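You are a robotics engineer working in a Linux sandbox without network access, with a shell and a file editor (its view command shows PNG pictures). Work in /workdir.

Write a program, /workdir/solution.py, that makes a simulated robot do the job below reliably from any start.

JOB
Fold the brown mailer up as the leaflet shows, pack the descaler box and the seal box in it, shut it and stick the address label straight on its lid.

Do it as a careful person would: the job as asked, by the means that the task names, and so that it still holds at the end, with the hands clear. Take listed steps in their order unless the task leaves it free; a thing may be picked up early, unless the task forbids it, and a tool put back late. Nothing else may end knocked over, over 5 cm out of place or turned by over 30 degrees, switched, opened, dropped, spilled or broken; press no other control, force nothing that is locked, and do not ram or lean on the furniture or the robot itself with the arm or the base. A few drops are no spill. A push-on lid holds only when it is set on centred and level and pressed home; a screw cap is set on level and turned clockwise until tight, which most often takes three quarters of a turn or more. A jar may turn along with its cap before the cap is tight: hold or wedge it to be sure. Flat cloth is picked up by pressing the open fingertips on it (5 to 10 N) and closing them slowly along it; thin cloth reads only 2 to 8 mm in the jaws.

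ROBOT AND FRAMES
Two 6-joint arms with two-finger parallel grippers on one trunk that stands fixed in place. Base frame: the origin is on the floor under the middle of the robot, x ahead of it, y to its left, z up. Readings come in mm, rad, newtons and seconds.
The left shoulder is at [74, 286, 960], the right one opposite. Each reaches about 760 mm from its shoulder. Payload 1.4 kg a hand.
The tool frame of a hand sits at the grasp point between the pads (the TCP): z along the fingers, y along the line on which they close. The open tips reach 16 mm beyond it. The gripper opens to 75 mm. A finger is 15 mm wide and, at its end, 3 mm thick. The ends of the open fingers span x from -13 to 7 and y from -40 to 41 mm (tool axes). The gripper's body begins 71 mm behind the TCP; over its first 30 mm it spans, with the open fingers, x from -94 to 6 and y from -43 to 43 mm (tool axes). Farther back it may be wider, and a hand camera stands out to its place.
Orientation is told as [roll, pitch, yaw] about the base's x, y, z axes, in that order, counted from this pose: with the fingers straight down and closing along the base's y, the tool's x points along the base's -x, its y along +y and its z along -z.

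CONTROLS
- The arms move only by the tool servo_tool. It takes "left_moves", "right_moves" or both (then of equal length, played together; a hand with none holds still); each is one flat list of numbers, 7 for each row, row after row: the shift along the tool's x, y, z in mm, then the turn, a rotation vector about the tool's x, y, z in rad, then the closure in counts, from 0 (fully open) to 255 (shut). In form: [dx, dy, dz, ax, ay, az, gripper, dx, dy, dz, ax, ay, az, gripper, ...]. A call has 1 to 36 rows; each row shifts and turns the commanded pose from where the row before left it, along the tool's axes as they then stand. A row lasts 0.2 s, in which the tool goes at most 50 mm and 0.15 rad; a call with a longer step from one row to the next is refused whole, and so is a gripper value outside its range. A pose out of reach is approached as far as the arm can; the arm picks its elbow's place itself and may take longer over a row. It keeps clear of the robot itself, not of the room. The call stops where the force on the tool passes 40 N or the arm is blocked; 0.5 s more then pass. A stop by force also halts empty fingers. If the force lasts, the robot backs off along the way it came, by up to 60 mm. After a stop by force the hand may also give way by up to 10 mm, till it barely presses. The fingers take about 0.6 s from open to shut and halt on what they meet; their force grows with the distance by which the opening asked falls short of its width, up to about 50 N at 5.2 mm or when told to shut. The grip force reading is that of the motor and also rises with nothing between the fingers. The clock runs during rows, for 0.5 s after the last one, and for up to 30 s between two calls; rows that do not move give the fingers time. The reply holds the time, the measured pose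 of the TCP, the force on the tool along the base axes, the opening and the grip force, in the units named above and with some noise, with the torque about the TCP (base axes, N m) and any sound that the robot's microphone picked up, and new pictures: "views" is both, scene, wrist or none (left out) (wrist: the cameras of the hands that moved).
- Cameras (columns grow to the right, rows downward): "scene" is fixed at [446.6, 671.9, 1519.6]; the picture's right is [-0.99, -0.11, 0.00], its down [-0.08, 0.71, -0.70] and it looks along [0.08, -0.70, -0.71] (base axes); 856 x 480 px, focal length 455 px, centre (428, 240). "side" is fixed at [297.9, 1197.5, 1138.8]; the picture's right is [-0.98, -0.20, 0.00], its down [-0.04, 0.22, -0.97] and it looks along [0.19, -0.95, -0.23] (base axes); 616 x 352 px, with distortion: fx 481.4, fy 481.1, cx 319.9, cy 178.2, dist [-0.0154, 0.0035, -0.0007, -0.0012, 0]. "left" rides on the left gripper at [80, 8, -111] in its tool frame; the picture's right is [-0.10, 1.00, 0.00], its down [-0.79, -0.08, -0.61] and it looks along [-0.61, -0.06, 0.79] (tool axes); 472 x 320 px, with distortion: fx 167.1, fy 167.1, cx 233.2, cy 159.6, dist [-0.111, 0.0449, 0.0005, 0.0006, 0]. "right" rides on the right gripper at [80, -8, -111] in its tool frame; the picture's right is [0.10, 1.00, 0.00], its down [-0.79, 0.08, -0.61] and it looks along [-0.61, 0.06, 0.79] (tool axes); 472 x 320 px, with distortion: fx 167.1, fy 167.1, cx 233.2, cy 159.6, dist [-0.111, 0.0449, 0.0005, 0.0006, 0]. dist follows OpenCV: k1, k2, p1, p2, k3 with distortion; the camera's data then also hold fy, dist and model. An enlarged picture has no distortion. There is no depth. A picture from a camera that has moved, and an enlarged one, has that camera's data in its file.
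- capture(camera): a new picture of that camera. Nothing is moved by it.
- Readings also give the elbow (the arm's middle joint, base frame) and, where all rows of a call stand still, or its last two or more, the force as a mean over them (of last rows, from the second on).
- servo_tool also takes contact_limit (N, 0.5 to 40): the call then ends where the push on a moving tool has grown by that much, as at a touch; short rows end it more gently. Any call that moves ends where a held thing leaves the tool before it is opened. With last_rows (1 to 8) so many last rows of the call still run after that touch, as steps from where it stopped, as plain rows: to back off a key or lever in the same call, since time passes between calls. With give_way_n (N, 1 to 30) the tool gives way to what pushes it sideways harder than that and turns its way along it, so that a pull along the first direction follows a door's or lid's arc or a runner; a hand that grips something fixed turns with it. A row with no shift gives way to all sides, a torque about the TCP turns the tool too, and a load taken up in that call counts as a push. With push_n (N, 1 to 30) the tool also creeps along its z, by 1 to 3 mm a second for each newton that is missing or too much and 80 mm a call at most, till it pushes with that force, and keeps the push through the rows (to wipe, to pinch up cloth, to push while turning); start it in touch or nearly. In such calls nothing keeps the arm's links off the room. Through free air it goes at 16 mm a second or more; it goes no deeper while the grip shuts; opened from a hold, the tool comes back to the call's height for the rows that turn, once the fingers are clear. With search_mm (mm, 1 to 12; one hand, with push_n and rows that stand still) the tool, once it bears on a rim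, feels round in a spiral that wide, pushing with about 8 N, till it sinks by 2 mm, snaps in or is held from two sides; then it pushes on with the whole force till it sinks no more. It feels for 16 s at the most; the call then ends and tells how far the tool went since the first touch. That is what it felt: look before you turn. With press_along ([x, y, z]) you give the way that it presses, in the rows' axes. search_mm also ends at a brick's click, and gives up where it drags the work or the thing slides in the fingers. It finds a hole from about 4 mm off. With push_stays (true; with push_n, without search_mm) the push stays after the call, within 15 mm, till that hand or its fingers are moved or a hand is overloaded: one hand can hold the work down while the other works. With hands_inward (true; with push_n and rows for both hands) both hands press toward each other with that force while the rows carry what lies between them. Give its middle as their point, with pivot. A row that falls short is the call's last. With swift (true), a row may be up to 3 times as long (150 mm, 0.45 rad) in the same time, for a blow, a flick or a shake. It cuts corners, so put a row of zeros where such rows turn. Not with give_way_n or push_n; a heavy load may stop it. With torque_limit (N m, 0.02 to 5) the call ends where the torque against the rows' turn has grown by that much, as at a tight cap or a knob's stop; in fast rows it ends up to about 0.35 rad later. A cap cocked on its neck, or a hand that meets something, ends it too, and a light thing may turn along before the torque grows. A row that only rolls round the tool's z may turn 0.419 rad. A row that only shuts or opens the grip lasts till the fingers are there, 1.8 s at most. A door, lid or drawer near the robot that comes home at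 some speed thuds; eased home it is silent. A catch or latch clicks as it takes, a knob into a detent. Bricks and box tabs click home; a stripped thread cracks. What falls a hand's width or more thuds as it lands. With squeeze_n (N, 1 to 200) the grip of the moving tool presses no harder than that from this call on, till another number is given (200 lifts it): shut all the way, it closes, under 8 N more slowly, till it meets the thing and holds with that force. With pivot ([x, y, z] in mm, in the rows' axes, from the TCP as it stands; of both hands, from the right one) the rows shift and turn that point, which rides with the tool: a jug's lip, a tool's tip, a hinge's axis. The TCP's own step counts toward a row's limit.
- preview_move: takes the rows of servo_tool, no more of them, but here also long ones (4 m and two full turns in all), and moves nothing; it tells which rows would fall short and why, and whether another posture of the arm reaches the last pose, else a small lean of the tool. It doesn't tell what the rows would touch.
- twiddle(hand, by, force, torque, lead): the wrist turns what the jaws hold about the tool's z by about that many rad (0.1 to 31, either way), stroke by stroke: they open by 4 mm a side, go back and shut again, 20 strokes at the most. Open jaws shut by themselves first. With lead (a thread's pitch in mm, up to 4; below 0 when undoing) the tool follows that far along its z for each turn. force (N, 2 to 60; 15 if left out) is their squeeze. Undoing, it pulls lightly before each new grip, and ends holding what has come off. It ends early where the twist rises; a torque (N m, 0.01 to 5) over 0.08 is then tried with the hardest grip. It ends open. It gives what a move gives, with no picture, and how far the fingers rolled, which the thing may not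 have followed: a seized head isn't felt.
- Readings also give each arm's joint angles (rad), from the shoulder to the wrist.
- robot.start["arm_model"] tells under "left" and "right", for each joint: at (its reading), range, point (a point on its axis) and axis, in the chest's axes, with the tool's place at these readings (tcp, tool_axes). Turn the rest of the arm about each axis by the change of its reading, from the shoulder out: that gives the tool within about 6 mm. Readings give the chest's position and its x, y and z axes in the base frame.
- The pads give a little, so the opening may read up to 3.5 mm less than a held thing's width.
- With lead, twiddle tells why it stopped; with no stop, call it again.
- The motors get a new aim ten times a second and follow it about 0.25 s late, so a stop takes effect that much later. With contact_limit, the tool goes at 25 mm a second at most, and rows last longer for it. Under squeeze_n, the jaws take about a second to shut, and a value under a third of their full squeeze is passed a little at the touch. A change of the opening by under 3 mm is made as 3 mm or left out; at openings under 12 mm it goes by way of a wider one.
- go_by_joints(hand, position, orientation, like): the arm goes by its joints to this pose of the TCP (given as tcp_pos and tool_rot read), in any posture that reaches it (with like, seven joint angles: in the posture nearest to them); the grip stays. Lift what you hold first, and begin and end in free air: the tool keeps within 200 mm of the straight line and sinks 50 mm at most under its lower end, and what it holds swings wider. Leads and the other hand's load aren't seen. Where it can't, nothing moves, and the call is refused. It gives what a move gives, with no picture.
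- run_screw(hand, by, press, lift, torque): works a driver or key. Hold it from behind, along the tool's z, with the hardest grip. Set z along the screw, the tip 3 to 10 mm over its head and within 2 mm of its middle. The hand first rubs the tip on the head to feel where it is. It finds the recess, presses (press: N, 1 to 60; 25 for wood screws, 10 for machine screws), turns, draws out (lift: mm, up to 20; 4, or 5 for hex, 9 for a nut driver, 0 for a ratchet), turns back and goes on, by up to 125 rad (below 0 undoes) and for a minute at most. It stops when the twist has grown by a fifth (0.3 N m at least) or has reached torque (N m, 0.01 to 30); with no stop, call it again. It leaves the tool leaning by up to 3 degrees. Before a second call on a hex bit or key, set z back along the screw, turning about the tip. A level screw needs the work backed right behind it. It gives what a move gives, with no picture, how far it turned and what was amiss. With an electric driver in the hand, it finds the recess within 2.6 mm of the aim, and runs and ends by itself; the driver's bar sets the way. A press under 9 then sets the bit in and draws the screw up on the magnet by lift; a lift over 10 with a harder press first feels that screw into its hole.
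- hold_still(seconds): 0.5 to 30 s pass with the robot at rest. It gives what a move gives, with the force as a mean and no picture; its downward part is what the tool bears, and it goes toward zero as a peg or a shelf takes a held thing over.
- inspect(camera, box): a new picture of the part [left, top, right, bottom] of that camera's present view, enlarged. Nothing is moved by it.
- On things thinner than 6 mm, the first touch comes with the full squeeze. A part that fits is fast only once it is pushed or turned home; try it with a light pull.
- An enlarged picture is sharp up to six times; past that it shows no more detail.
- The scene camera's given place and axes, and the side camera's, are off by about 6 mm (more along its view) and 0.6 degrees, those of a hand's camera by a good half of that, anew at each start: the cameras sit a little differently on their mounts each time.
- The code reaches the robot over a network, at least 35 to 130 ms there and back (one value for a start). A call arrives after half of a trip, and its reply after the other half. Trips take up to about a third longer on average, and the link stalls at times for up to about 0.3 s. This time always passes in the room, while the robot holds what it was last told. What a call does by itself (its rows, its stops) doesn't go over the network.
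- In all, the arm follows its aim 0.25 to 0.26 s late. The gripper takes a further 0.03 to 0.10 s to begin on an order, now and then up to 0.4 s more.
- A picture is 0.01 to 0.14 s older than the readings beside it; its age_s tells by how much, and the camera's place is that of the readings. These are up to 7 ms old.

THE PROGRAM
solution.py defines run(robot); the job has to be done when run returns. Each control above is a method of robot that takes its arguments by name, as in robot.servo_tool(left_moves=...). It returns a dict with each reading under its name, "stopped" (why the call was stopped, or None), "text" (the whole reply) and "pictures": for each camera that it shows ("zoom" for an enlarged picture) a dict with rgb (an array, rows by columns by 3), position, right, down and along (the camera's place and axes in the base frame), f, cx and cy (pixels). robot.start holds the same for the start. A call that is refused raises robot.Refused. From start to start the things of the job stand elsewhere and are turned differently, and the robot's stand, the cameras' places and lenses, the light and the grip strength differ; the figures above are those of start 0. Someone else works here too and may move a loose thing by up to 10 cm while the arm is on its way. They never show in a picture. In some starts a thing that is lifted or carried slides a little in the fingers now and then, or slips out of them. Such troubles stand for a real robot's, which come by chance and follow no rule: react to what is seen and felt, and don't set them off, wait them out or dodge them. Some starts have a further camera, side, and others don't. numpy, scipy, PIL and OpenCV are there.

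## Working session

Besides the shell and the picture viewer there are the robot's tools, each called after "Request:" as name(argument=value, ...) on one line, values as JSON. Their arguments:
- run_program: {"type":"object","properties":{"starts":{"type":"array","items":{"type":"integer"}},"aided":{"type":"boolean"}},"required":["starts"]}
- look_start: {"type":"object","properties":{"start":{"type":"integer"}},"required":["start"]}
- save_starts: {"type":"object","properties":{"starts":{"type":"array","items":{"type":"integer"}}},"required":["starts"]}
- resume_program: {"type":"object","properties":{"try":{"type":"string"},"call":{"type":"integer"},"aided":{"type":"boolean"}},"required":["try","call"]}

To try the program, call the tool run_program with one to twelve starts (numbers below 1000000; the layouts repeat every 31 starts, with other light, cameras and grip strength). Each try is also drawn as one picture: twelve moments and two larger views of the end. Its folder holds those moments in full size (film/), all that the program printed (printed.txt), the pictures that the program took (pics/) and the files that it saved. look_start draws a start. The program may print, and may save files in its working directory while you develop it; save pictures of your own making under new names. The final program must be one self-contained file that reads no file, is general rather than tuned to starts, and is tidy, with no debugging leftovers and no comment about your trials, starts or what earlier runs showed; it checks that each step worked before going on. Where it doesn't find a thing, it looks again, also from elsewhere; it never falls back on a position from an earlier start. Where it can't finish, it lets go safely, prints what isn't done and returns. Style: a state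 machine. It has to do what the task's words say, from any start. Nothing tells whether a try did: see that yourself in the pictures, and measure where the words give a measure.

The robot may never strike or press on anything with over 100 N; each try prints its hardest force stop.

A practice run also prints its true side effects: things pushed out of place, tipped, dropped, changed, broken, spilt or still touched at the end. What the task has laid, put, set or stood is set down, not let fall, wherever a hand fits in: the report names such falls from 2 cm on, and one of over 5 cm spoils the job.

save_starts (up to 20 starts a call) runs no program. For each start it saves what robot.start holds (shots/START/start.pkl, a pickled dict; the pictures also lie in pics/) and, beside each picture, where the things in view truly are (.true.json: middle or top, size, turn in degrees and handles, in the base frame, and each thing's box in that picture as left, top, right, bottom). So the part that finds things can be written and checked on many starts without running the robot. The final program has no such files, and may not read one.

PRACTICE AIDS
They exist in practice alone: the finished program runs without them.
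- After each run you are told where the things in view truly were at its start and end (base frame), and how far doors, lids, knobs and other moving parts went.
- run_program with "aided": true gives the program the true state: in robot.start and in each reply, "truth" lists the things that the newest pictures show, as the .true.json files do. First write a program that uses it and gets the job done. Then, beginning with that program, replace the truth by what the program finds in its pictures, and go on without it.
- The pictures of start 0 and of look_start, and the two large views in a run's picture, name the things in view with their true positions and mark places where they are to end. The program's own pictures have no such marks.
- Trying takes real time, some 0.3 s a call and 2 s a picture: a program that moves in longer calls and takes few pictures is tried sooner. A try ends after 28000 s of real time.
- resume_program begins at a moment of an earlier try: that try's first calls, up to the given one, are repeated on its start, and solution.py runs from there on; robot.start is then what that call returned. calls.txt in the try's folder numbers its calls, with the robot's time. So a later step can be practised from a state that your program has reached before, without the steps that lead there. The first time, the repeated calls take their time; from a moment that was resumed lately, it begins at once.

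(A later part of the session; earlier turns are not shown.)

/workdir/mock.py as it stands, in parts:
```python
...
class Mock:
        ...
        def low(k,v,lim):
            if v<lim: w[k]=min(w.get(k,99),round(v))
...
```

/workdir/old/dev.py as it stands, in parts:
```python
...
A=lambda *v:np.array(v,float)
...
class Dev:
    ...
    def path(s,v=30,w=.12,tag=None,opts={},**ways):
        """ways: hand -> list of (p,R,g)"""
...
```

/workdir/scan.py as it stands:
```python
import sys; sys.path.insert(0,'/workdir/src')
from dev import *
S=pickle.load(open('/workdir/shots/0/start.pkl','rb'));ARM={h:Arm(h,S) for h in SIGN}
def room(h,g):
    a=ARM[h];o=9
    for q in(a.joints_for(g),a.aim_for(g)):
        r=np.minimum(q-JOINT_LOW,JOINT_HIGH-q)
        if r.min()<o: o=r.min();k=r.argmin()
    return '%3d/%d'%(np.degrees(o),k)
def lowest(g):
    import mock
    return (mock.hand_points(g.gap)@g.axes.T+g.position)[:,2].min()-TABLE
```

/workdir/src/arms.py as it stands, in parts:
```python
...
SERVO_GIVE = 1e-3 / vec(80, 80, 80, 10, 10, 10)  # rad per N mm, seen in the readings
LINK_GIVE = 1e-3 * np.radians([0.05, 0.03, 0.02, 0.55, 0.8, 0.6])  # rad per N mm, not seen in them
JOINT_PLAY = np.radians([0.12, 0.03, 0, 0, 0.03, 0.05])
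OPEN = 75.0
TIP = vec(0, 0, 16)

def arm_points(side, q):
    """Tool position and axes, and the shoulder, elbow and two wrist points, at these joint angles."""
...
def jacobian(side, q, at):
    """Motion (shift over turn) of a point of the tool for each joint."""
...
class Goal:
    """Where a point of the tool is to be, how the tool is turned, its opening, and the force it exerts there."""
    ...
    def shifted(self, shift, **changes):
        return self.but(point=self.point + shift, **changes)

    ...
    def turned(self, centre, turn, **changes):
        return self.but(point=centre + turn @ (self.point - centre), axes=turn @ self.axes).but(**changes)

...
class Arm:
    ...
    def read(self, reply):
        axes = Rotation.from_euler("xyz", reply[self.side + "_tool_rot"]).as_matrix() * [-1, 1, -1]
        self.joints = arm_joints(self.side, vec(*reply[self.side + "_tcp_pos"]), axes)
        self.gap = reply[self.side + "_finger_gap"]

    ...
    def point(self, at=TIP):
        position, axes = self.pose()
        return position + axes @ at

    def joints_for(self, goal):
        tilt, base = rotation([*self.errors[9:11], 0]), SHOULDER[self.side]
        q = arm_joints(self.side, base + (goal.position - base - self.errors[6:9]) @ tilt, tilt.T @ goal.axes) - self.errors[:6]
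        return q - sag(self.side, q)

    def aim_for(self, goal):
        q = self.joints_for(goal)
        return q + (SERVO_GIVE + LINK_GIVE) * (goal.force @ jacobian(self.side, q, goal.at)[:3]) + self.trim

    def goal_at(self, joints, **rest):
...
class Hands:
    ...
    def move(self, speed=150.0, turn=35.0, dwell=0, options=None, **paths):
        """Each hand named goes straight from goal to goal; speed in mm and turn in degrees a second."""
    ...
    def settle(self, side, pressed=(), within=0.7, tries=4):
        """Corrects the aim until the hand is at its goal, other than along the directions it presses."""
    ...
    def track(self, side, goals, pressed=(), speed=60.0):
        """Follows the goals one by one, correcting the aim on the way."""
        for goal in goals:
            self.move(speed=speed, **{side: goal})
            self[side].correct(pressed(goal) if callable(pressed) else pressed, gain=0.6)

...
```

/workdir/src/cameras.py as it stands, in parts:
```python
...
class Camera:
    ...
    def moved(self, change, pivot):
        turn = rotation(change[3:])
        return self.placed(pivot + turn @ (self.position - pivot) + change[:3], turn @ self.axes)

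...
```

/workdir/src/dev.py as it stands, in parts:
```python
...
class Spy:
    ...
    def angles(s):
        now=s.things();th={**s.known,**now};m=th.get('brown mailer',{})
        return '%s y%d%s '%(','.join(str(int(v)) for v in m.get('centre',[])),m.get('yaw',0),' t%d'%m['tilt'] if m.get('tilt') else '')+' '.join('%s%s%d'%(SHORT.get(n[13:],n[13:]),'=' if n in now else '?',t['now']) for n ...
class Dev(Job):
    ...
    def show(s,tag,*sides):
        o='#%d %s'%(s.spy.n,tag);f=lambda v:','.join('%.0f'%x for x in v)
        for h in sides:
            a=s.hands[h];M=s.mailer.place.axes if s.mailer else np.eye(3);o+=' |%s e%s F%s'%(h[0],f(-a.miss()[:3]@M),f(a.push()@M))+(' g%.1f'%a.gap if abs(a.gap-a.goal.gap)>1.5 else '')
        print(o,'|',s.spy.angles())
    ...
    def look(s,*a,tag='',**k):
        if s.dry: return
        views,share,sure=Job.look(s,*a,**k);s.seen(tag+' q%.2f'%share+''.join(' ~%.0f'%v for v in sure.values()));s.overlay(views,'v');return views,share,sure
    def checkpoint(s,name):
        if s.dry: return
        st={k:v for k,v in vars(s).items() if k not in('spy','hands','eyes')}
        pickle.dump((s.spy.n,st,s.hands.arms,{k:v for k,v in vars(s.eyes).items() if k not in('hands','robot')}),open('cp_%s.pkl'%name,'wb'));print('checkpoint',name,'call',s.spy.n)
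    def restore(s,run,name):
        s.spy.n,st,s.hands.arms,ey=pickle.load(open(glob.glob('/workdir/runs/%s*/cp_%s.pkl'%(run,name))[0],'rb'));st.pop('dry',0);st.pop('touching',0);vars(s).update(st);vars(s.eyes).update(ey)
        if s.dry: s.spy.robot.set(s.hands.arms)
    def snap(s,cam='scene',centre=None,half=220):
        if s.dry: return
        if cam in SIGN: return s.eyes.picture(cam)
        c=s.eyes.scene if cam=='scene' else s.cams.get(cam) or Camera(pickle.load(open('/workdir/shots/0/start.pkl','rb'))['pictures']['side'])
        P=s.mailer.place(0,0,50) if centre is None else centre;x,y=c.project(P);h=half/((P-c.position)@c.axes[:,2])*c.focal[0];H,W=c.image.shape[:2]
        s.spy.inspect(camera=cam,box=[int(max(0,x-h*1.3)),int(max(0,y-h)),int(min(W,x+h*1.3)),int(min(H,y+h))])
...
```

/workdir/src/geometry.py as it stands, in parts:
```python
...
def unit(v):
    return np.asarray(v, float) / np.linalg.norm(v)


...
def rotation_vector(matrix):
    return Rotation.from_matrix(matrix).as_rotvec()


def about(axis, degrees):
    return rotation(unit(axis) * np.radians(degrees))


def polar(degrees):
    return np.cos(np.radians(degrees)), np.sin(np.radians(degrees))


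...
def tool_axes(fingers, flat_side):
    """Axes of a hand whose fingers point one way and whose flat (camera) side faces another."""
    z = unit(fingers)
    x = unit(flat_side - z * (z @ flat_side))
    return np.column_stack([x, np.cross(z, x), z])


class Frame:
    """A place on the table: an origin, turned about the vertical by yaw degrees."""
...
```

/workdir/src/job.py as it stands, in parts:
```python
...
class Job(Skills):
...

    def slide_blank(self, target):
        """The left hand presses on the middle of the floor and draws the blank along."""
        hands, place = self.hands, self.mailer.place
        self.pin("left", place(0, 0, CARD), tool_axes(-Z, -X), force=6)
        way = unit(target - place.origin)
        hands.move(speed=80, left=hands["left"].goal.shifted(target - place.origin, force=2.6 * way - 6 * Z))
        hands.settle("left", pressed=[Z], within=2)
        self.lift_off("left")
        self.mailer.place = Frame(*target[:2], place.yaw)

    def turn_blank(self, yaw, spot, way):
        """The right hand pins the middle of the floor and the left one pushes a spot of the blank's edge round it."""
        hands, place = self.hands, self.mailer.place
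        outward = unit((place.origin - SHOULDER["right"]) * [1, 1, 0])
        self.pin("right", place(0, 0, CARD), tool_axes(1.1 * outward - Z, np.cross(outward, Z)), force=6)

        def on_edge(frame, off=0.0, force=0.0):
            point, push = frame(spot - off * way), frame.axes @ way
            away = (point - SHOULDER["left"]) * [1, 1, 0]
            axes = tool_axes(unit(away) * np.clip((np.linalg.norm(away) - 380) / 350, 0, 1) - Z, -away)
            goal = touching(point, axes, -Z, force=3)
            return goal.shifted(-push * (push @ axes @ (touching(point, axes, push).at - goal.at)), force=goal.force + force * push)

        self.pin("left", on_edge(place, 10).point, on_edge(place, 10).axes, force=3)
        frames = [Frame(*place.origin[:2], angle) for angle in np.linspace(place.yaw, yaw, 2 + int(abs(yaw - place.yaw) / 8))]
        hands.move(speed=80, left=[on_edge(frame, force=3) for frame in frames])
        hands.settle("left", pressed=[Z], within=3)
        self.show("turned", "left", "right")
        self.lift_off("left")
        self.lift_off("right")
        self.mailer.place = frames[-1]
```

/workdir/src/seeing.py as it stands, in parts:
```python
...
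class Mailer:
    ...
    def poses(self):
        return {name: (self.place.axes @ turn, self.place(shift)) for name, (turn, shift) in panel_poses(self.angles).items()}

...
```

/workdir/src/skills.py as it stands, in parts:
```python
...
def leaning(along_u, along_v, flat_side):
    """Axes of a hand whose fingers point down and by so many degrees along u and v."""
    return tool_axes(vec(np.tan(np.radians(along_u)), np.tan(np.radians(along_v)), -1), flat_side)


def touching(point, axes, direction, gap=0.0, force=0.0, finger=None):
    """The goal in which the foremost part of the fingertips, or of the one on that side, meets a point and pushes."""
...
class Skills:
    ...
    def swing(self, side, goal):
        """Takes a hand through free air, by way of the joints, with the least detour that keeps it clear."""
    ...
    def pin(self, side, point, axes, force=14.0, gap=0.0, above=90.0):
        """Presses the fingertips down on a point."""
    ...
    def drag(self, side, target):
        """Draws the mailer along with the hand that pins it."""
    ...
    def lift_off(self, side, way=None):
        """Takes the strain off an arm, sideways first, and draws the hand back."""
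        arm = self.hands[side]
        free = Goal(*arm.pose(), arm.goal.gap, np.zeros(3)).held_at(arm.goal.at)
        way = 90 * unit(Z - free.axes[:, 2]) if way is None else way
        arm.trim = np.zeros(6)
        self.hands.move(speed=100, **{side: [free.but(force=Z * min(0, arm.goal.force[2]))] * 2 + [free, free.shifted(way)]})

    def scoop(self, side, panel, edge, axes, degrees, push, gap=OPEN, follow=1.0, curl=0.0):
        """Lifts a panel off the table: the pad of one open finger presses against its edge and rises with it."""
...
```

Request:
resume_program(try="037_start0", call=225, aided=true)

```text
start 0: the program ran to its end; ended at 413 s after 37 calls; force stops 0; side effects: sp box flap is still touched; picture: runs/038_start0/film.png
truly, at the start (base frame, mm): brown mailer middle [424.0, 115.0, 741.0], turned -84.0 degrees; descaler box middle [561.0, -416.0, 762.0], turned -17.0 degrees; brown mailer inside top [428.0, 115.0, 743.0], turned -84.0 degrees; seal box middle [586.0, -335.0, 761.0], turned -17.0 degrees; address label middle [616.0, -241.0, 827.0], turned -17.0 degrees; brown mailer right front ear middle [345.0, -16.0, 741.0], turned to -0.0 degrees (shut 90.0, open 0.0); brown mailer front wall middle [332.0, 106.0, 741.0], turned to 0.0 degrees (shut 90.0, open 0.0); brown mailer right outer wall middle [437.0, -15.0, 741.0], turned to 0.0 degrees (shut 90.0, open 0.0); brown mailer right wall top middle [440.0, -49.0, 741.0], turned to 0.0 degrees (shut 90.0, open 0.0); brown mailer left front ear middle [321.0, 228.0, 741.0], turned to -0.0 degrees (shut 90.0, open 0.0); brown mailer right inner wall middle [443.0, -84.0, 741.0], turned to 0.0 degrees (shut 90.0, open 0.0); brown mailer left outer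 wall middle [412.0, 244.0, 741.0], turned to 0.0 degrees (shut 90.0, open 0.0); brown mailer right back ear middle [527.0, 2.0, 741.0], turned to 0.0 degrees (shut 90.0, open 0.0); brown mailer back wall middle [517.0, 124.0, 741.0], turned to -0.0 degrees (shut 90.0, open 0.0); brown mailer left wall top middle [408.0, 279.0, 741.0], turned to 0.0 degrees (shut 90.0, open 0.0); brown mailer left inner wall middle [405.0, 313.0, 741.0], turned to 0.0 degrees (shut 90.0, open 0.0)
truly, at the end (base frame, mm): brown mailer middle [409.0, 196.0, 742.0], turned 12.0 degrees; descaler box middle [561.0, -416.0, 762.0], turned -17.0 degrees; brown mailer inside top [408.0, 199.0, 743.0], turned 12.0 degrees; seal box middle [586.0, -335.0, 761.0], turned -17.0 degrees; address label middle [616.0, -241.0, 827.0], turned -17.0 degrees; brown mailer tuck flap middle [367.0, 386.0, 849.0], turned to -58.7 degrees (shut 90.0, open 0.0); brown mailer lid middle [383.0, 312.0, 834.0], turned to -56.4 degrees (shut 90.0, open 0.0); brown mailer front wall middle [424.0, 126.0, 771.0], turned to 72.5 degrees (shut 90.0, open 0.0); brown mailer back wall middle [395.0, 258.0, 773.0], turned to 85.5 degrees (shut 90.0, open 0.0); brown mailer left front ear middle [304.0, 100.0, 770.0], turned to -1.2 degrees (shut 90.0, open 0.0); brown mailer left lid wing middle [275.0, 289.0, 833.0], turned to -1.5 degrees (shut 90.0, open 0.0); brown mailer left back ear middle [276.0, 244.0, 771.0], turned to -26.1 degrees (shut 90.0, open 0.0); brown mailer left outer wall middle [282.0, 168.0, 742.0], turned to 0.3 degrees (shut 90.0, open 0.0); brown mailer right lid wing middle [491.0, 336.0, 833.0], turned to -1.4 degrees (shut 90.0, open 0.0); brown mailer left wall top middle [247.0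, 161.0, 742.0], turned to 0.0 degrees (shut 90.0, open 0.0); brown mailer right back ear middle [510.0, 294.0, 771.0], turned to -23.8 degrees (shut 90.0, open 0.0)
truly, parts that move: brown mailer right front ear turns from 90 (shut) to 0 (open) degrees: -0 at the start, -3.9 to 0.2 on the way, -1.2 at the end; brown mailer front wall turns from 90 (shut) to 0 (open) degrees: 0 at the start, 0 to 136.7 on the way, 72.5 at the end; brown mailer right outer wall turns from 90 (shut) to 0 (open) degrees: 0 at the start, 0 to 1 on the way, 0.3 at the end; brown mailer right wall top turns from 90 (shut) to 0 (open) degrees: 0 at the start, 0 to 0 on the way, -0 at the end; brown mailer left front ear turns from 90 (shut) to 0 (open) degrees: -0 at the start, -3.9 to 0.5 on the way, -1.2 at the end; brown mailer right inner wall turns from 90 (shut) to 0 (open) degrees: 0 at the start, 0 to 0 on the way, 0 at the end; brown mailer left outer wall turns from 90 (shut) to 0 (open) degrees: 0 at the start, 0 to 0.6 on the way, 0.3 at the end; brown mailer right back ear turns from 90 (shut) to 0 (open) degrees: 0 at the start, -38.7 to 0 on the way, -23.8 at the end
#233 dragged |l e-1,-1,-5 F0,0,2 | 396,222,742 y15 B=48 F=73 lbe=-9 lfe=-1 LID=-35 rbe=-5 rfe=-1
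   seen  q0.87 ~1 ~1 [398.  218.6] 14.5 front=76 back=48 lid=-34 flap=-2 lfe=-3 lbe=-9 rfe=-2 rbe=-4
#244 pin |r e-3,1,1 F1,2,-13 | 396,222,741 y15 B=48 F=73 lbe=-9 lfe=-1 LID?-35 rbe=-5 rfe=-1
#245 under |l e-4,6,7 F1,-4,-3 | 397,220,741 y14 B=129 F=73 lbe=-17 lfe=-1 LID=-110 rbe=-15 rfe?-1 TF=-3
#248 push 100 |l e5,-15,-3 F-1,-3,-4 | 409,196,741 y12 B=146 F=72 lbe=-33 lfe=-1 lw=-1 LID=-86 rbe=-33 rfe?-1 rw=-1 TF=-88
#249 released | 409,196,741 y12 B=117 F=72 lbe=-26 lfe=-1 lw=-1 LID=-83 rbe=-23 rfe=-1 rw?-1 TF=-70
#252 push 120 |l e-5,-2,-10 F1,-3,-3 | 409,196,741 y12 B=143 F=72 lbe=-26 lfe=-1 lw=-1 LID=-79 rbe=-23 rfe?-1 rw=-1 TF=-104
#253 released | 409,196,741 y12 B=111 F=72 lbe=-26 lfe=-1 lw=-1 LID=-71 rbe=-23 rfe?-1 rw=-1 TF=-71
#256 push 135 |l e2,4,-16 F0,-3,-3 | 409,196,741 y12 B=140 F=72 lbe=-26 lfe=-1 lw=-1 LID=-74 rbe=-23 rfe?-1 rw=-1 TF=-123
#257 released | 409,196,741 y12 B=105 F=72 lbe=-26 lfe=-1 lw=-1 LID=-62 rbe=-23 rfe?-1 rw=-1 TF=-74
#259 free | 409,196,742 y12 B=85 F=72 lbe=-26 lfe=-1 lw=-1 LID=-56 rbe=-23 rfe?-1 rw=-1 TF=-58
   seen  q0.61 ~2 ~2 ~14 ~16 ~2 [410.4 191.7] 11.7 front=76 back=67 lid=-33 flap=9 lfe=-3 lbe=-14 rfe=-2 rbe=-15
checkpoint B call 262
```

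```bash
cd /workdir
python3 - <<'E'
s=open('src/job.py').read()
a=s.index('    def slide_blank');b=s.index('    def turn_blank')
s=s[:a]+'''    def slide_blank(self, target):
        self.pin("left", self.mailer.place(0, 0, CARD), tool_axes(-Z, -X), force=6)
        self.drag("left", target)
        self.lift_off("left")

'''+s[b:]
s+='''
    def overfold(self, side, panel, spot, lean, stages):
        """Pushes a wall over by a fingertip, through stages of an angle and a force, and lets it spring back."""
        def pushing(angle, **more):
            return self.pushing(panel, spot, self.mailer.place.axes @ lean(angle), angle, **more)

        for angle, force in stages:
            goal = pushing(angle)
            self.hands.track(side, [goal.but(force=force * unit(goal.force))])
            self.show(f"push {angle}", side)
        self.hands.move(speed=80, **{side: [pushing(angle, off=2) for angle in (stages[-1][0] - 10, 115, 90, 65)]})

    def raise_back_wall(self):
        hands, place = self.hands, self.mailer.place
        self.swing("left", Goal(place(0, FLAP_EDGE, 90), place.axes @ leaning(0, -5, -U), OPEN))
        self.pin("right", place(0, 2, CARD), place.axes @ leaning(36, 28, -U), force=11)
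        hands.move(right=hands["right"].goal.but(force=place.axes @ vec(0, 1.5, -11)))
        self.scoop("left", "back", (0, FLAP_EDGE), place.axes @ leaning(0, -5, -U), 44, 4.5, curl=0.04)
        self.mailer.angles.update(lid=12)
        self.look({"flap": 10, "lid": 15, "back": 5})
        place = self.mailer.place

        def wedge(radius, degrees, askew, lean, force=(0, 0, 0)):
            along, up = polar(degrees)
            return Goal(place(0, HALF_DEPTH + radius * along, radius * up), place.axes @ about(Z, askew) @ leaning(0, -lean, -U), force=place.axes @ force)

        hands.move(left=[wedge(280, 30, 20, 20), wedge(265, 6, 25, 42), wedge(255, 2, 25, 45), wedge(205, 3, 22, 50),
                         wedge(185, 20, 18, 52), wedge(165, 48, 10, 55)])
        hands.move(speed=100, left=[wedge(110, 38, 5, 58), wedge(82, 12, 0, 58)])
        hands.settle("left", within=2)
        hands.move(speed=60, left=[wedge(70, 3, 0, 58, (0, 0, -1)), wedge(50, 3, 0, 58, (0, -2, -1))])
        self.overfold("left", "back", (0, 113), lambda angle: leaning(0, -np.interp(angle, (110, 150), (58, 46)), -U),
                      ((20, 4), (45, 4), (75, 4), (100, 6), (120, 9), (135, 13), (145, 18), (150, 21)))
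        self.lift_off("left", place.axes @ vec(0, 75, 0))
        self.lift_off("right")
        self.mailer.angles.update(back=78, lid=-18)
        self.look({"back": 15, "lid": 25, "flap": 15, "left back ear": 15, "right back ear": 15})
'''
open('src/job.py','w').write(s)
E
cat > solution.py <<'E'
import sys; sys.path.insert(0,'/workdir/src')
from dev import *
@experiment
def run(d):
    d.restore('024_start0','A');H=d.hands
    d.touching=('flap','lid','back','right wing')
    d.raise_back_wall();d.checkpoint('B');d.touching=()
    m=d.mailer;P=m.place;A=P.axes;T,_=m.poses()['flap']
    g=Goal(m.point('flap',0,268),T@tool_axes(vec(.5,-1,0),-X),50,at=(0,0,0))
    d.lift_off('left',A@vec(0,60,50))
    d.swing('left',g.shifted(75*T[:,1]));H.settle('left',within=2);d.touching=('flap','lid');H.move(left=g);H.move(left=g.but(gap=0),dwell=4,options=dict(squeeze_n=25));d.show('gripped','left');d.snap('side')
    shift=vec(0,300-P.origin[1],0);g=g.but(gap=0);g2=g.turned(P(-120,0,0),about(A[:,1],-10)).shifted(shift+6*Z)
    d.mailer.place=P=P.moved(*shift[:2],0);d.touching=tuple(PANELS)
    H.move(speed=80,left=[g.shifted(10*Z),g2]);H.settle('left',within=3);d.show('lifted','left');d.snap('side');d.snap()
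    ax=A@leaning(10,52,-U);low=lambda v:touching(P(35,v,1),ax,-Z)
    d.swing('right',low(-145).shifted(70*Z));H.move(right=low(-142).shifted(2*Z));H.settle('right',within=2);d.show('entry','right')
    H.move(speed=60,right=low(-102).but(force=A@vec(0,1,-1)));d.show('under','right')
    H.move(speed=60,left=g.shifted(shift));H.move(left=g.shifted(shift,gap=50),dwell=3);H.move(left=g.shifted(shift+70*T[:,1],gap=50));d.show('down','left','right');d.touching=('front',)
    d.pin('left',P(0,14,CARD),A@leaning(0,0,-U),force=18,above=150);d.show('pinned','left','right')
    d.overfold('right','front',(20,-113),lambda a:leaning(12,np.interp(a,(80,130),(54,45)),-U),((25,4),(50,4),(80,4),(110,5),(130,6),(140,10),(146,14)))
    d.lift_off('right',A@vec(-20,-30,90));d.lift_off('left',120*Z);d.show('free')
    d.mailer.angles.update(front=78);d.look({'front':15,'back':10,'lid':10,'left front ear':15,'right front ear':15},15)
    d.checkpoint('F')
E
python3 mock.py 0
```

```text
MOCK overfold 51 {'arms': -1}
MOCK overfold 53 {'arms': -3}
MOCK lift_off 94 {'left reach': (np.float64(-0.28), '[ 44.  68.  51. 104.  46.  53.]')}
MOCK swing 59 {'left reach': (np.float64(-0.18), '[44. 67. 51. 98. 46. 52.]')}
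MOCK overfold 51 {'arms(aim)': -10, 'right reach': (np.float64(-0.11), '[ 47.  85.  22.  29. 121.  55.]')}
MOCK overfold 51 {'right reach': (np.float64(-0.24), '[ 47.  88.  14.  34. 120.  55.]'), 'arms(aim)': -11}
MOCK overfold 51 {'right reach': (np.float64(-0.24), '[ 49.  88.  14.  35. 117.  55.]')}
MOCK overfold 53 {'right reach': (np.float64(-0.24), '[ 47.  88.  14.  34. 120.  55.]'), 'arms(aim)': -5}
mock done
```

```bash
cd /workdir && sed -i "/d.lift_off('left',A@vec(0,60,50))/d; s/300-P.origin/290-P.origin/; s/P(35,v,1)/P(15,v,1)/; s/(20,-113),lambda a:leaning(12,np.interp(a,(80,130),(54,45)),-U)/(0,-108),lambda a:leaning(np.interp(a,(40,120),(12,32)),np.interp(a,(80,130),(54,45)),-U)/; s/P(0,14,CARD),A@leaning(0,0,-U),force=18/P(25,18,CARD),A@leaning(0,0,-U),force=18/" solution.py && python3 mock.py 0
```

```text
MOCK overfold 51 {'arms': -1}
MOCK overfold 53 {'arms': -3}
MOCK run 15 {'right board': -1}
mock done
```

```bash
cd /workdir && sed -i "s/P(15,v,1)/P(-24,v,1)/; s/(0,-108),lambda/(-24,-113),lambda/; s/290-P.origin/295-P.origin/" solution.py && python3 mock.py 0
```

```text
MOCK overfold 51 {'arms': -1}
MOCK overfold 53 {'arms': -3}
MOCK run 15 {'right board': -1}
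mock done
```

Request:
resume_program(try="024_start0", call=133, aided=true)

```text
start 0: the program ran to its end; ended at 253 s after 9 calls; force stops 0; side effects: none; picture: runs/039_start0/film.png
truly, at the start (base frame, mm): brown mailer middle [424.0, 115.0, 741.0], turned -84.0 degrees; descaler box middle [561.0, -416.0, 762.0], turned -17.0 degrees; brown mailer inside top [428.0, 115.0, 743.0], turned -84.0 degrees; seal box middle [586.0, -335.0, 761.0], turned -17.0 degrees; address label middle [616.0, -241.0, 827.0], turned -17.0 degrees; brown mailer right front ear middle [345.0, -16.0, 741.0], turned to -0.0 degrees (shut 90.0, open 0.0); brown mailer front wall middle [332.0, 106.0, 741.0], turned to 0.0 degrees (shut 90.0, open 0.0); brown mailer right outer wall middle [437.0, -15.0, 741.0], turned to 0.0 degrees (shut 90.0, open 0.0); brown mailer right wall top middle [440.0, -49.0, 741.0], turned to 0.0 degrees (shut 90.0, open 0.0); brown mailer left front ear middle [321.0, 228.0, 741.0], turned to -0.0 degrees (shut 90.0, open 0.0); brown mailer right inner wall middle [443.0, -84.0, 741.0], turned to 0.0 degrees (shut 90.0, open 0.0); brown mailer left outer wall middle [412.0, 244.0, 741.0], turned to 0.0 degrees (shut 90.0, open 0.0); brown mailer right back ear middle [527.0, 2.0, 741.0], turned to 0.0 degrees (shut 90.0, open 0.0); brown mailer back wall middle [517.0, 124.0, 741.0], turned to -0.0 degrees (shut 90.0, open 0.0); brown mailer left wall top middle [408.0, 279.0, 741.0], turned to 0.0 degrees (shut 90.0, open 0.0); brown mailer left inner wall middle [405.0, 313.0, 741.0], turned to 0.0 degrees (shut 90.0, open 0.0)
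truly, at the end (base frame, mm): brown mailer middle [399.0, 236.0, 741.0], turned 9.0 degrees; descaler box middle [561.0, -416.0, 762.0], turned -17.0 degrees; brown mailer inside top [399.0, 240.0, 743.0], turned 9.0 degrees; seal box middle [586.0, -335.0, 761.0], turned -17.0 degrees; address label middle [616.0, -241.0, 827.0], turned -17.0 degrees; brown mailer front wall middle [413.0, 144.0, 742.0], turned to 0.0 degrees (shut 90.0, open 0.0); brown mailer back wall middle [386.0, 328.0, 741.0], turned to -0.0 degrees (shut 90.0, open 0.0); brown mailer tuck flap middle [359.0, 505.0, 742.0], turned to 0.0 degrees (shut 90.0, open 0.0); brown mailer left outer wall middle [271.0, 216.0, 742.0], turned to 0.0 degrees (shut 90.0, open 0.0); brown mailer right outer wall middle [528.0, 255.0, 742.0], turned to 0.0 degrees (shut 90.0, open 0.0); brown mailer left front ear middle [292.0, 127.0, 742.0], turned to 0.0 degrees (shut 90.0, open 0.0); brown mailer left back ear middle [265.0, 308.0, 742.0], turned to 0.0 degrees (shut 90.0, open 0.0); brown mailer right front ear middle [534.0, 163.0, 742.0], turned to 0.0 degrees (shut 90.0, open 0.0); brown mailer right back ear middle [507.0, 345.0, 742.0], turned to 0.0 degrees (shut 90.0, open 0.0); brown mailer lid middle [372.0, 418.0, 742.0], turned to 0.0 degrees (shut 90.0, open 0.0); brown mailer left wall top middle [236.0, 211.0, 742.0], turned to -0.0 degrees (shut 90.0, open 0.0)
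truly, parts that move: brown mailer right front ear turns from 90 (shut) to 0 (open) degrees: -0 at the start, -0 to -0 on the way, 0 at the end; brown mailer front wall turns from 90 (shut) to 0 (open) degrees: 0 at the start, 0 to 0 on the way, 0 at the end; brown mailer right outer wall turns from 90 (shut) to 0 (open) degrees: 0 at the start, 0 to 0 on the way, 0 at the end; brown mailer right wall top turns from 90 (shut) to 0 (open) degrees: 0 at the start, 0 to 0 on the way, -0 at the end; brown mailer left front ear turns from 90 (shut) to 0 (open) degrees: -0 at the start, -0 to -0 on the way, 0 at the end; brown mailer right inner wall turns from 90 (shut) to 0 (open) degrees: 0 at the start, 0 to 0 on the way, 0 at the end; brown mailer left outer wall turns from 90 (shut) to 0 (open) degrees: 0 at the start, 0 to 0 on the way, 0 at the end; brown mailer right back ear turns from 90 (shut) to 0 (open) degrees: 0 at the start, 0 to 0 on the way, 0 at the end
   #141 extra {'stops so far': 1, 'stopped in row 13 (right hand)': 'the arm was blocked (hand on something outside); the commanded pose is now the measured one'}
TROUBLE a move was cut short: stopped in row 13 (right hand): the arm was blocked (hand on something outside); the commanded pose is now the measured one ['File "solution.py", line 7, in run', 'File "/workdir/src/job.py", line 58, in raise_back_wall', 'File "/workdir/src/skills.py", line 77, in pin']
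#141 trouble |l e1,-0,3 F-0,-0,-1 |r e0,0,0 F0,0,0 | 399,236,741 y9
```

```bash
cd /workdir && cat > /tmp/a.py <<'E'
import sys; sys.path.insert(0,'/workdir')
from scan import *
def off(h,g):
    a=ARM[h];q,r=a.joints_for(g),a.aim_for(g);m=q+(r-q)*LINK_GIVE/(LINK_GIVE+SERVO_GIVE)
    (p0,R0,_),(p1,R1,_)=arm_points(h,m),arm_points(h,r)
    return '%.0f mm %.1f deg'%(np.linalg.norm(p1-p0),np.degrees(np.linalg.norm(rotation_vector(R0.T@R1)))),np.degrees(r-m)
P=Frame(400,233,8)
print(off('right',touching(P(0,2,3),P.axes@leaning(36,28,-U),-Z,0,11)))
print(off('right',touching(P(0,-12,3),P.axes@leaning(0,45,-U),-Z,0,11)))
print(off('left',touching(P(0,15,33),P.axes@leaning(0,-46,-U),-Z,0,11).but(force=P.axes@vec(0,-11,-32))))
E
python3 /tmp/a.py; tail -3 runs/039_start0/calls.txt | cut -c1-900; grep -n "" runs/034_start0/calls.txt | sed -n '136,142p' | cut -c1-200
```

```text
('112 mm 17.5 deg', array([ 0. ,  4.8,  3. ,  9.4, -0.6, -1.4]))
('90 mm 13.4 deg', array([ 0. ,  4.7,  2.6,  5.1, -6.9, -1.9]))
('82 mm 16.2 deg', array([ -2.6,   6.9,   3. , -10.1,  14.8,   3.8]))
140 249.0 s servo_tool
141 252.8 s servo_tool
142 252.9 s inspect
136:136 245.0 s servo_tool
137:137 246.0 s servo_tool
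138:138 249.3 s servo_tool
139:139 250.1 s servo_tool
140:140 252.0 s servo_tool
141:141 253.2 s servo_tool
142:142 254.2 s servo_tool
```

```bash
cd /workdir && python3 - <<'E'
s=open('src/arms.py').read()
s=s.replace('''        return q + (SERVO_GIVE + LINK_GIVE) * (goal.force @ jacobian(self.side, q, goal.at)[:3]) + self.trim
''','''        lever = jacobian(self.side, q, goal.at)[:3]
        torques = goal.force @ lever
        strain = np.linalg.norm(lever @ (SERVO_GIVE * torques))
        return q + (SERVO_GIVE + LINK_GIVE) * torques * MOST_STRAIN / max(strain, MOST_STRAIN) + self.trim
''').replace("OPEN = 75.0\n","MOST_STRAIN = 96.0  # an aim much farther than this from the tool counts as a blocked arm\nOPEN = 75.0\n")
open('src/arms.py','w').write(s)
E
```

```text
(no output)
```

Request:
resume_program(try="024_start0", call=133, aided=true)

```text
start 0: the program ran to its end; ended at 339 s after 68 calls; force stops 0; side effects: none; picture: runs/040_start0/film.png
truly, at the start (base frame, mm): brown mailer middle [424.0, 115.0, 741.0], turned -84.0 degrees; descaler box middle [561.0, -416.0, 762.0], turned -17.0 degrees; brown mailer inside top [428.0, 115.0, 743.0], turned -84.0 degrees; seal box middle [586.0, -335.0, 761.0], turned -17.0 degrees; address label middle [616.0, -241.0, 827.0], turned -17.0 degrees; brown mailer right front ear middle [345.0, -16.0, 741.0], turned to -0.0 degrees (shut 90.0, open 0.0); brown mailer front wall middle [332.0, 106.0, 741.0], turned to 0.0 degrees (shut 90.0, open 0.0); brown mailer right outer wall middle [437.0, -15.0, 741.0], turned to 0.0 degrees (shut 90.0, open 0.0); brown mailer right wall top middle [440.0, -49.0, 741.0], turned to 0.0 degrees (shut 90.0, open 0.0); brown mailer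 left front ear middle [321.0, 228.0, 741.0], turned to -0.0 degrees (shut 90.0, open 0.0); brown mailer right inner wall middle [443.0, -84.0, 741.0], turned to 0.0 degrees (shut 90.0, open 0.0); brown mailer left outer wall middle [412.0, 244.0, 741.0], turned to 0.0 degrees (shut 90.0, open 0.0); brown mailer right back ear middle [527.0, 2.0, 741.0], turned to 0.0 degrees (shut 90.0, open 0.0); brown mailer back wall middle [517.0, 124.0, 741.0], turned to -0.0 degrees (shut 90.0, open 0.0); brown mailer left wall top middle [408.0, 279.0, 741.0], turned to 0.0 degrees (shut 90.0, open 0.0); brown mailer left inner wall middle [405.0, 313.0, 741.0], turned to 0.0 degrees (shut 90.0, open 0.0)
truly, at the end (base frame, mm): brown mailer middle [400.0, 313.0, 742.0], turned 8.0 degrees; descaler box middle [561.0, -416.0, 762.0], turned -17.0 degrees; brown mailer inside top [399.0, 317.0, 743.0], turned 8.0 degrees; seal box middle [586.0, -335.0, 761.0], turned -17.0 degrees; address label middle [616.0, -241.0, 827.0], turned -17.0 degrees; brown mailer front wall middle [409.0, 244.0, 772.0], turned to 75.8 degrees (shut 90.0, open 0.0); brown mailer back wall middle [390.0, 386.0, 771.0], turned to 67.7 degrees (shut 90.0, open 0.0); brown mailer lid middle [383.0, 437.0, 844.0], turned to -19.7 degrees (shut 90.0, open 0.0); brown mailer right lid wing middle [493.0, 453.0, 845.0], turned to -0.0 degrees (shut 90.0, open 0.0); brown mailer right front ear middle [530.0, 260.0, 771.0], turned to -1.0 degrees (shut 90.0, open 0.0); brown mailer right back ear middle [511.0, 405.0, 768.0], turned to -7.1 degrees (shut 90.0, open 0.0); brown mailer right outer wall middle [529.0, 330.0, 742.0], turned to 0.1 degrees (shut 90.0, open 0.0); brown mailer left front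 ear middle [288.0, 228.0, 771.0], turned to -1.0 degrees (shut 90.0, open 0.0); brown mailer left lid wing middle [274.0, 424.0, 845.0], turned to 0.0 degrees (shut 90.0, open 0.0); brown mailer tuck flap middle [376.0, 496.0, 909.0], turned to -0.7 degrees (shut 90.0, open 0.0); brown mailer left back ear middle [269.0, 372.0, 768.0], turned to -7.1 degrees (shut 90.0, open 0.0)
truly, parts that move: brown mailer right front ear turns from 90 (shut) to 0 (open) degrees: -0 at the start, -6.9 to -0 on the way, -1 at the end; brown mailer front wall turns from 90 (shut) to 0 (open) degrees: 0 at the start, 0 to 138.4 on the way, 75.8 at the end; brown mailer right outer wall turns from 90 (shut) to 0 (open) degrees: 0 at the start, 0 to 0.4 on the way, 0.1 at the end; brown mailer right wall top turns from 90 (shut) to 0 (open) degrees: 0 at the start, 0 to 0 on the way, -0 at the end; brown mailer left front ear turns from 90 (shut) to 0 (open) degrees: -0 at the start, -6.9 to 1.3 on the way, -1 at the end; brown mailer right inner wall turns from 90 (shut) to 0 (open) degrees: 0 at the start, 0 to 0 on the way, 0 at the end; brown mailer left outer wall turns from 90 (shut) to 0 (open) degrees: 0 at the start, 0 to 0.8 on the way, -0 at the end; brown mailer right back ear turns from 90 (shut) to 0 (open) degrees: 0 at the start, -21.4 to 0 on the way, -7.1 at the end
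#143 on edge |l e-3,2,1 F0,-4,-5 | 399,236,741 y9 
#144 scooped |l e-2,-3,-7 F-0,-4,-2 | 400,234,741 y8 B=9 LID=42 TF=5
   seen  q0.83 ~2 ~1 ~1 [401.2 232.8] 8.0 back=2 lid=8 flap=2
#155 push 20 |l e0,-3,0 F-0,-2,3 | 400,234,741 y8 B=24 LID=31 TF=1
#156 push 45 |l e0,-1,-3 F-0,-2,3 | 400,234,741 y8 B=42 LID=19 TF=1
#157 push 75 |l e0,6,-4 F0,-5,1 | 400,234,741 y8 B=65 LID=19 TF=1
#158 push 100 |l e-3,-1,-2 F0,-6,-0 | 400,234,741 y8 B=98 LID=11 TF?1
#159 push 120 |l e1,-1,-2 F-0,-7,-3 | 400,234,741 y8 B=120 LID=-17 TF?1
#160 push 135 |l e1,-0,-2 F-0,-8,-7 | 400,234,741 y8 B=134 LID=-36 TF=-3
#161 push 145 |l e1,2,2 F-0,-11,-14 | 400,233,741 y8 B=139 lbe=-9 LID=-43 rbe=-9 TF=-3
#162 push 150 |l e1,3,2 F-0,-12,-18 | 400,233,741 y8 B=144 lbe=-21 LID=-49 rbe=-21 TF=-3
   seen  q0.85 ~1 ~1 ~2 ~32 ~1 [401.8 230.7] 7.8 back=70 lid=-22 flap=-1 lbe=-2 rbe=-8
checkpoint B call 168
#172 gripped |l e-0,1,-1 F0,-0,-0 g2.5 | 400,234,742 y8 B=68 lbe=-7 LID=-21 rbe?-7 TF=-1
#175 lifted |l e0,1,0 F-1,1,2 g2.5 | 397,300,768 y8 t10 B=68 lbe?-7 lfe=1 LID=-20 rbe?-7 TF=-1
#180 entry |r e1,1,0 F0,1,0 | 397,301,768 y8 t10 B=68 lbe?-7 lfe=1 LID=-20 rbe=-7 TF=-1
#181 under |r e2,-3,0 F-0,2,-2 | 397,304,766 y8 t10 B=71 lbe?-7 lfe=1 LID=-20 rbe?-7 TF=-2
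#184 down |l e0,-1,6 F-0,0,0 |r e1,-2,1 F0,2,-2 | 400,312,746 y8 t5 B=68 lbe?-7 lfe=1 LID=-19 rbe?-7
#188 pinned |l e-1,-1,0 F0,0,-20 |r e0,-1,1 F0,2,-1 | 400,312,741 y8 B=67 F=12 lbe=-7 lfe=1 LID=-19 rbe=-7
#189 push 25 |r e4,3,-5 F-1,-1,5 | 400,312,741 y8 B=67 F=16 lbe=-7 lfe=1 LID=-19 rbe=-7
#190 push 50 |r e0,-5,-13 F-1,2,4 | 400,312,741 y8 B=67 F=28 lbe=-7 lfe=1 LID=-19 rbe=-7
#191 push 80 |r e-4,-8,-6 F0,6,1 | 400,312,741 y8 B=67 F=54 lbe=-7 lfe=1 LID=-19 rbe=-7
#192 push 110 |r e-6,-13,-15 F0,7,-1 | 400,313,741 y8 B=67 F=74 lbe=-7 lfe=1 LID=-19 rbe=-7
#193 push 130 |r e-6,-1,-3 F0,7,-2 | 400,313,741 y8 B=67 F=117 lbe=-7 lfe=1 LID=-19 rbe=-7
#194 push 140 |r e-6,3,-4 F-0,6,-5 | 400,313,741 y8 B=67 F=135 lbe=-7 lfe=-1 LID=-19 rbe=-7 rfe=-1
#195 push 146 |r e-6,1,-1 F0,8,-9 | 400,313,741 y8 B=67 F=138 lbe=-7 lfe=-6 LID=-19 rbe=-7 rfe=-6
#198 free | 400,313,742 y8 B=67 F=75 lbe=-7 lfe=-1 LID=-19 rbe=-7 rfe=-1
   seen  q0.91 ~1 ~1 ~1 ~2 ~2 [402.5 311.7] 6.7 front=75 back=68 lid=-20 flap=-1 lfe=-2 lbe=-2 rbe=-8
checkpoint F call 201
```

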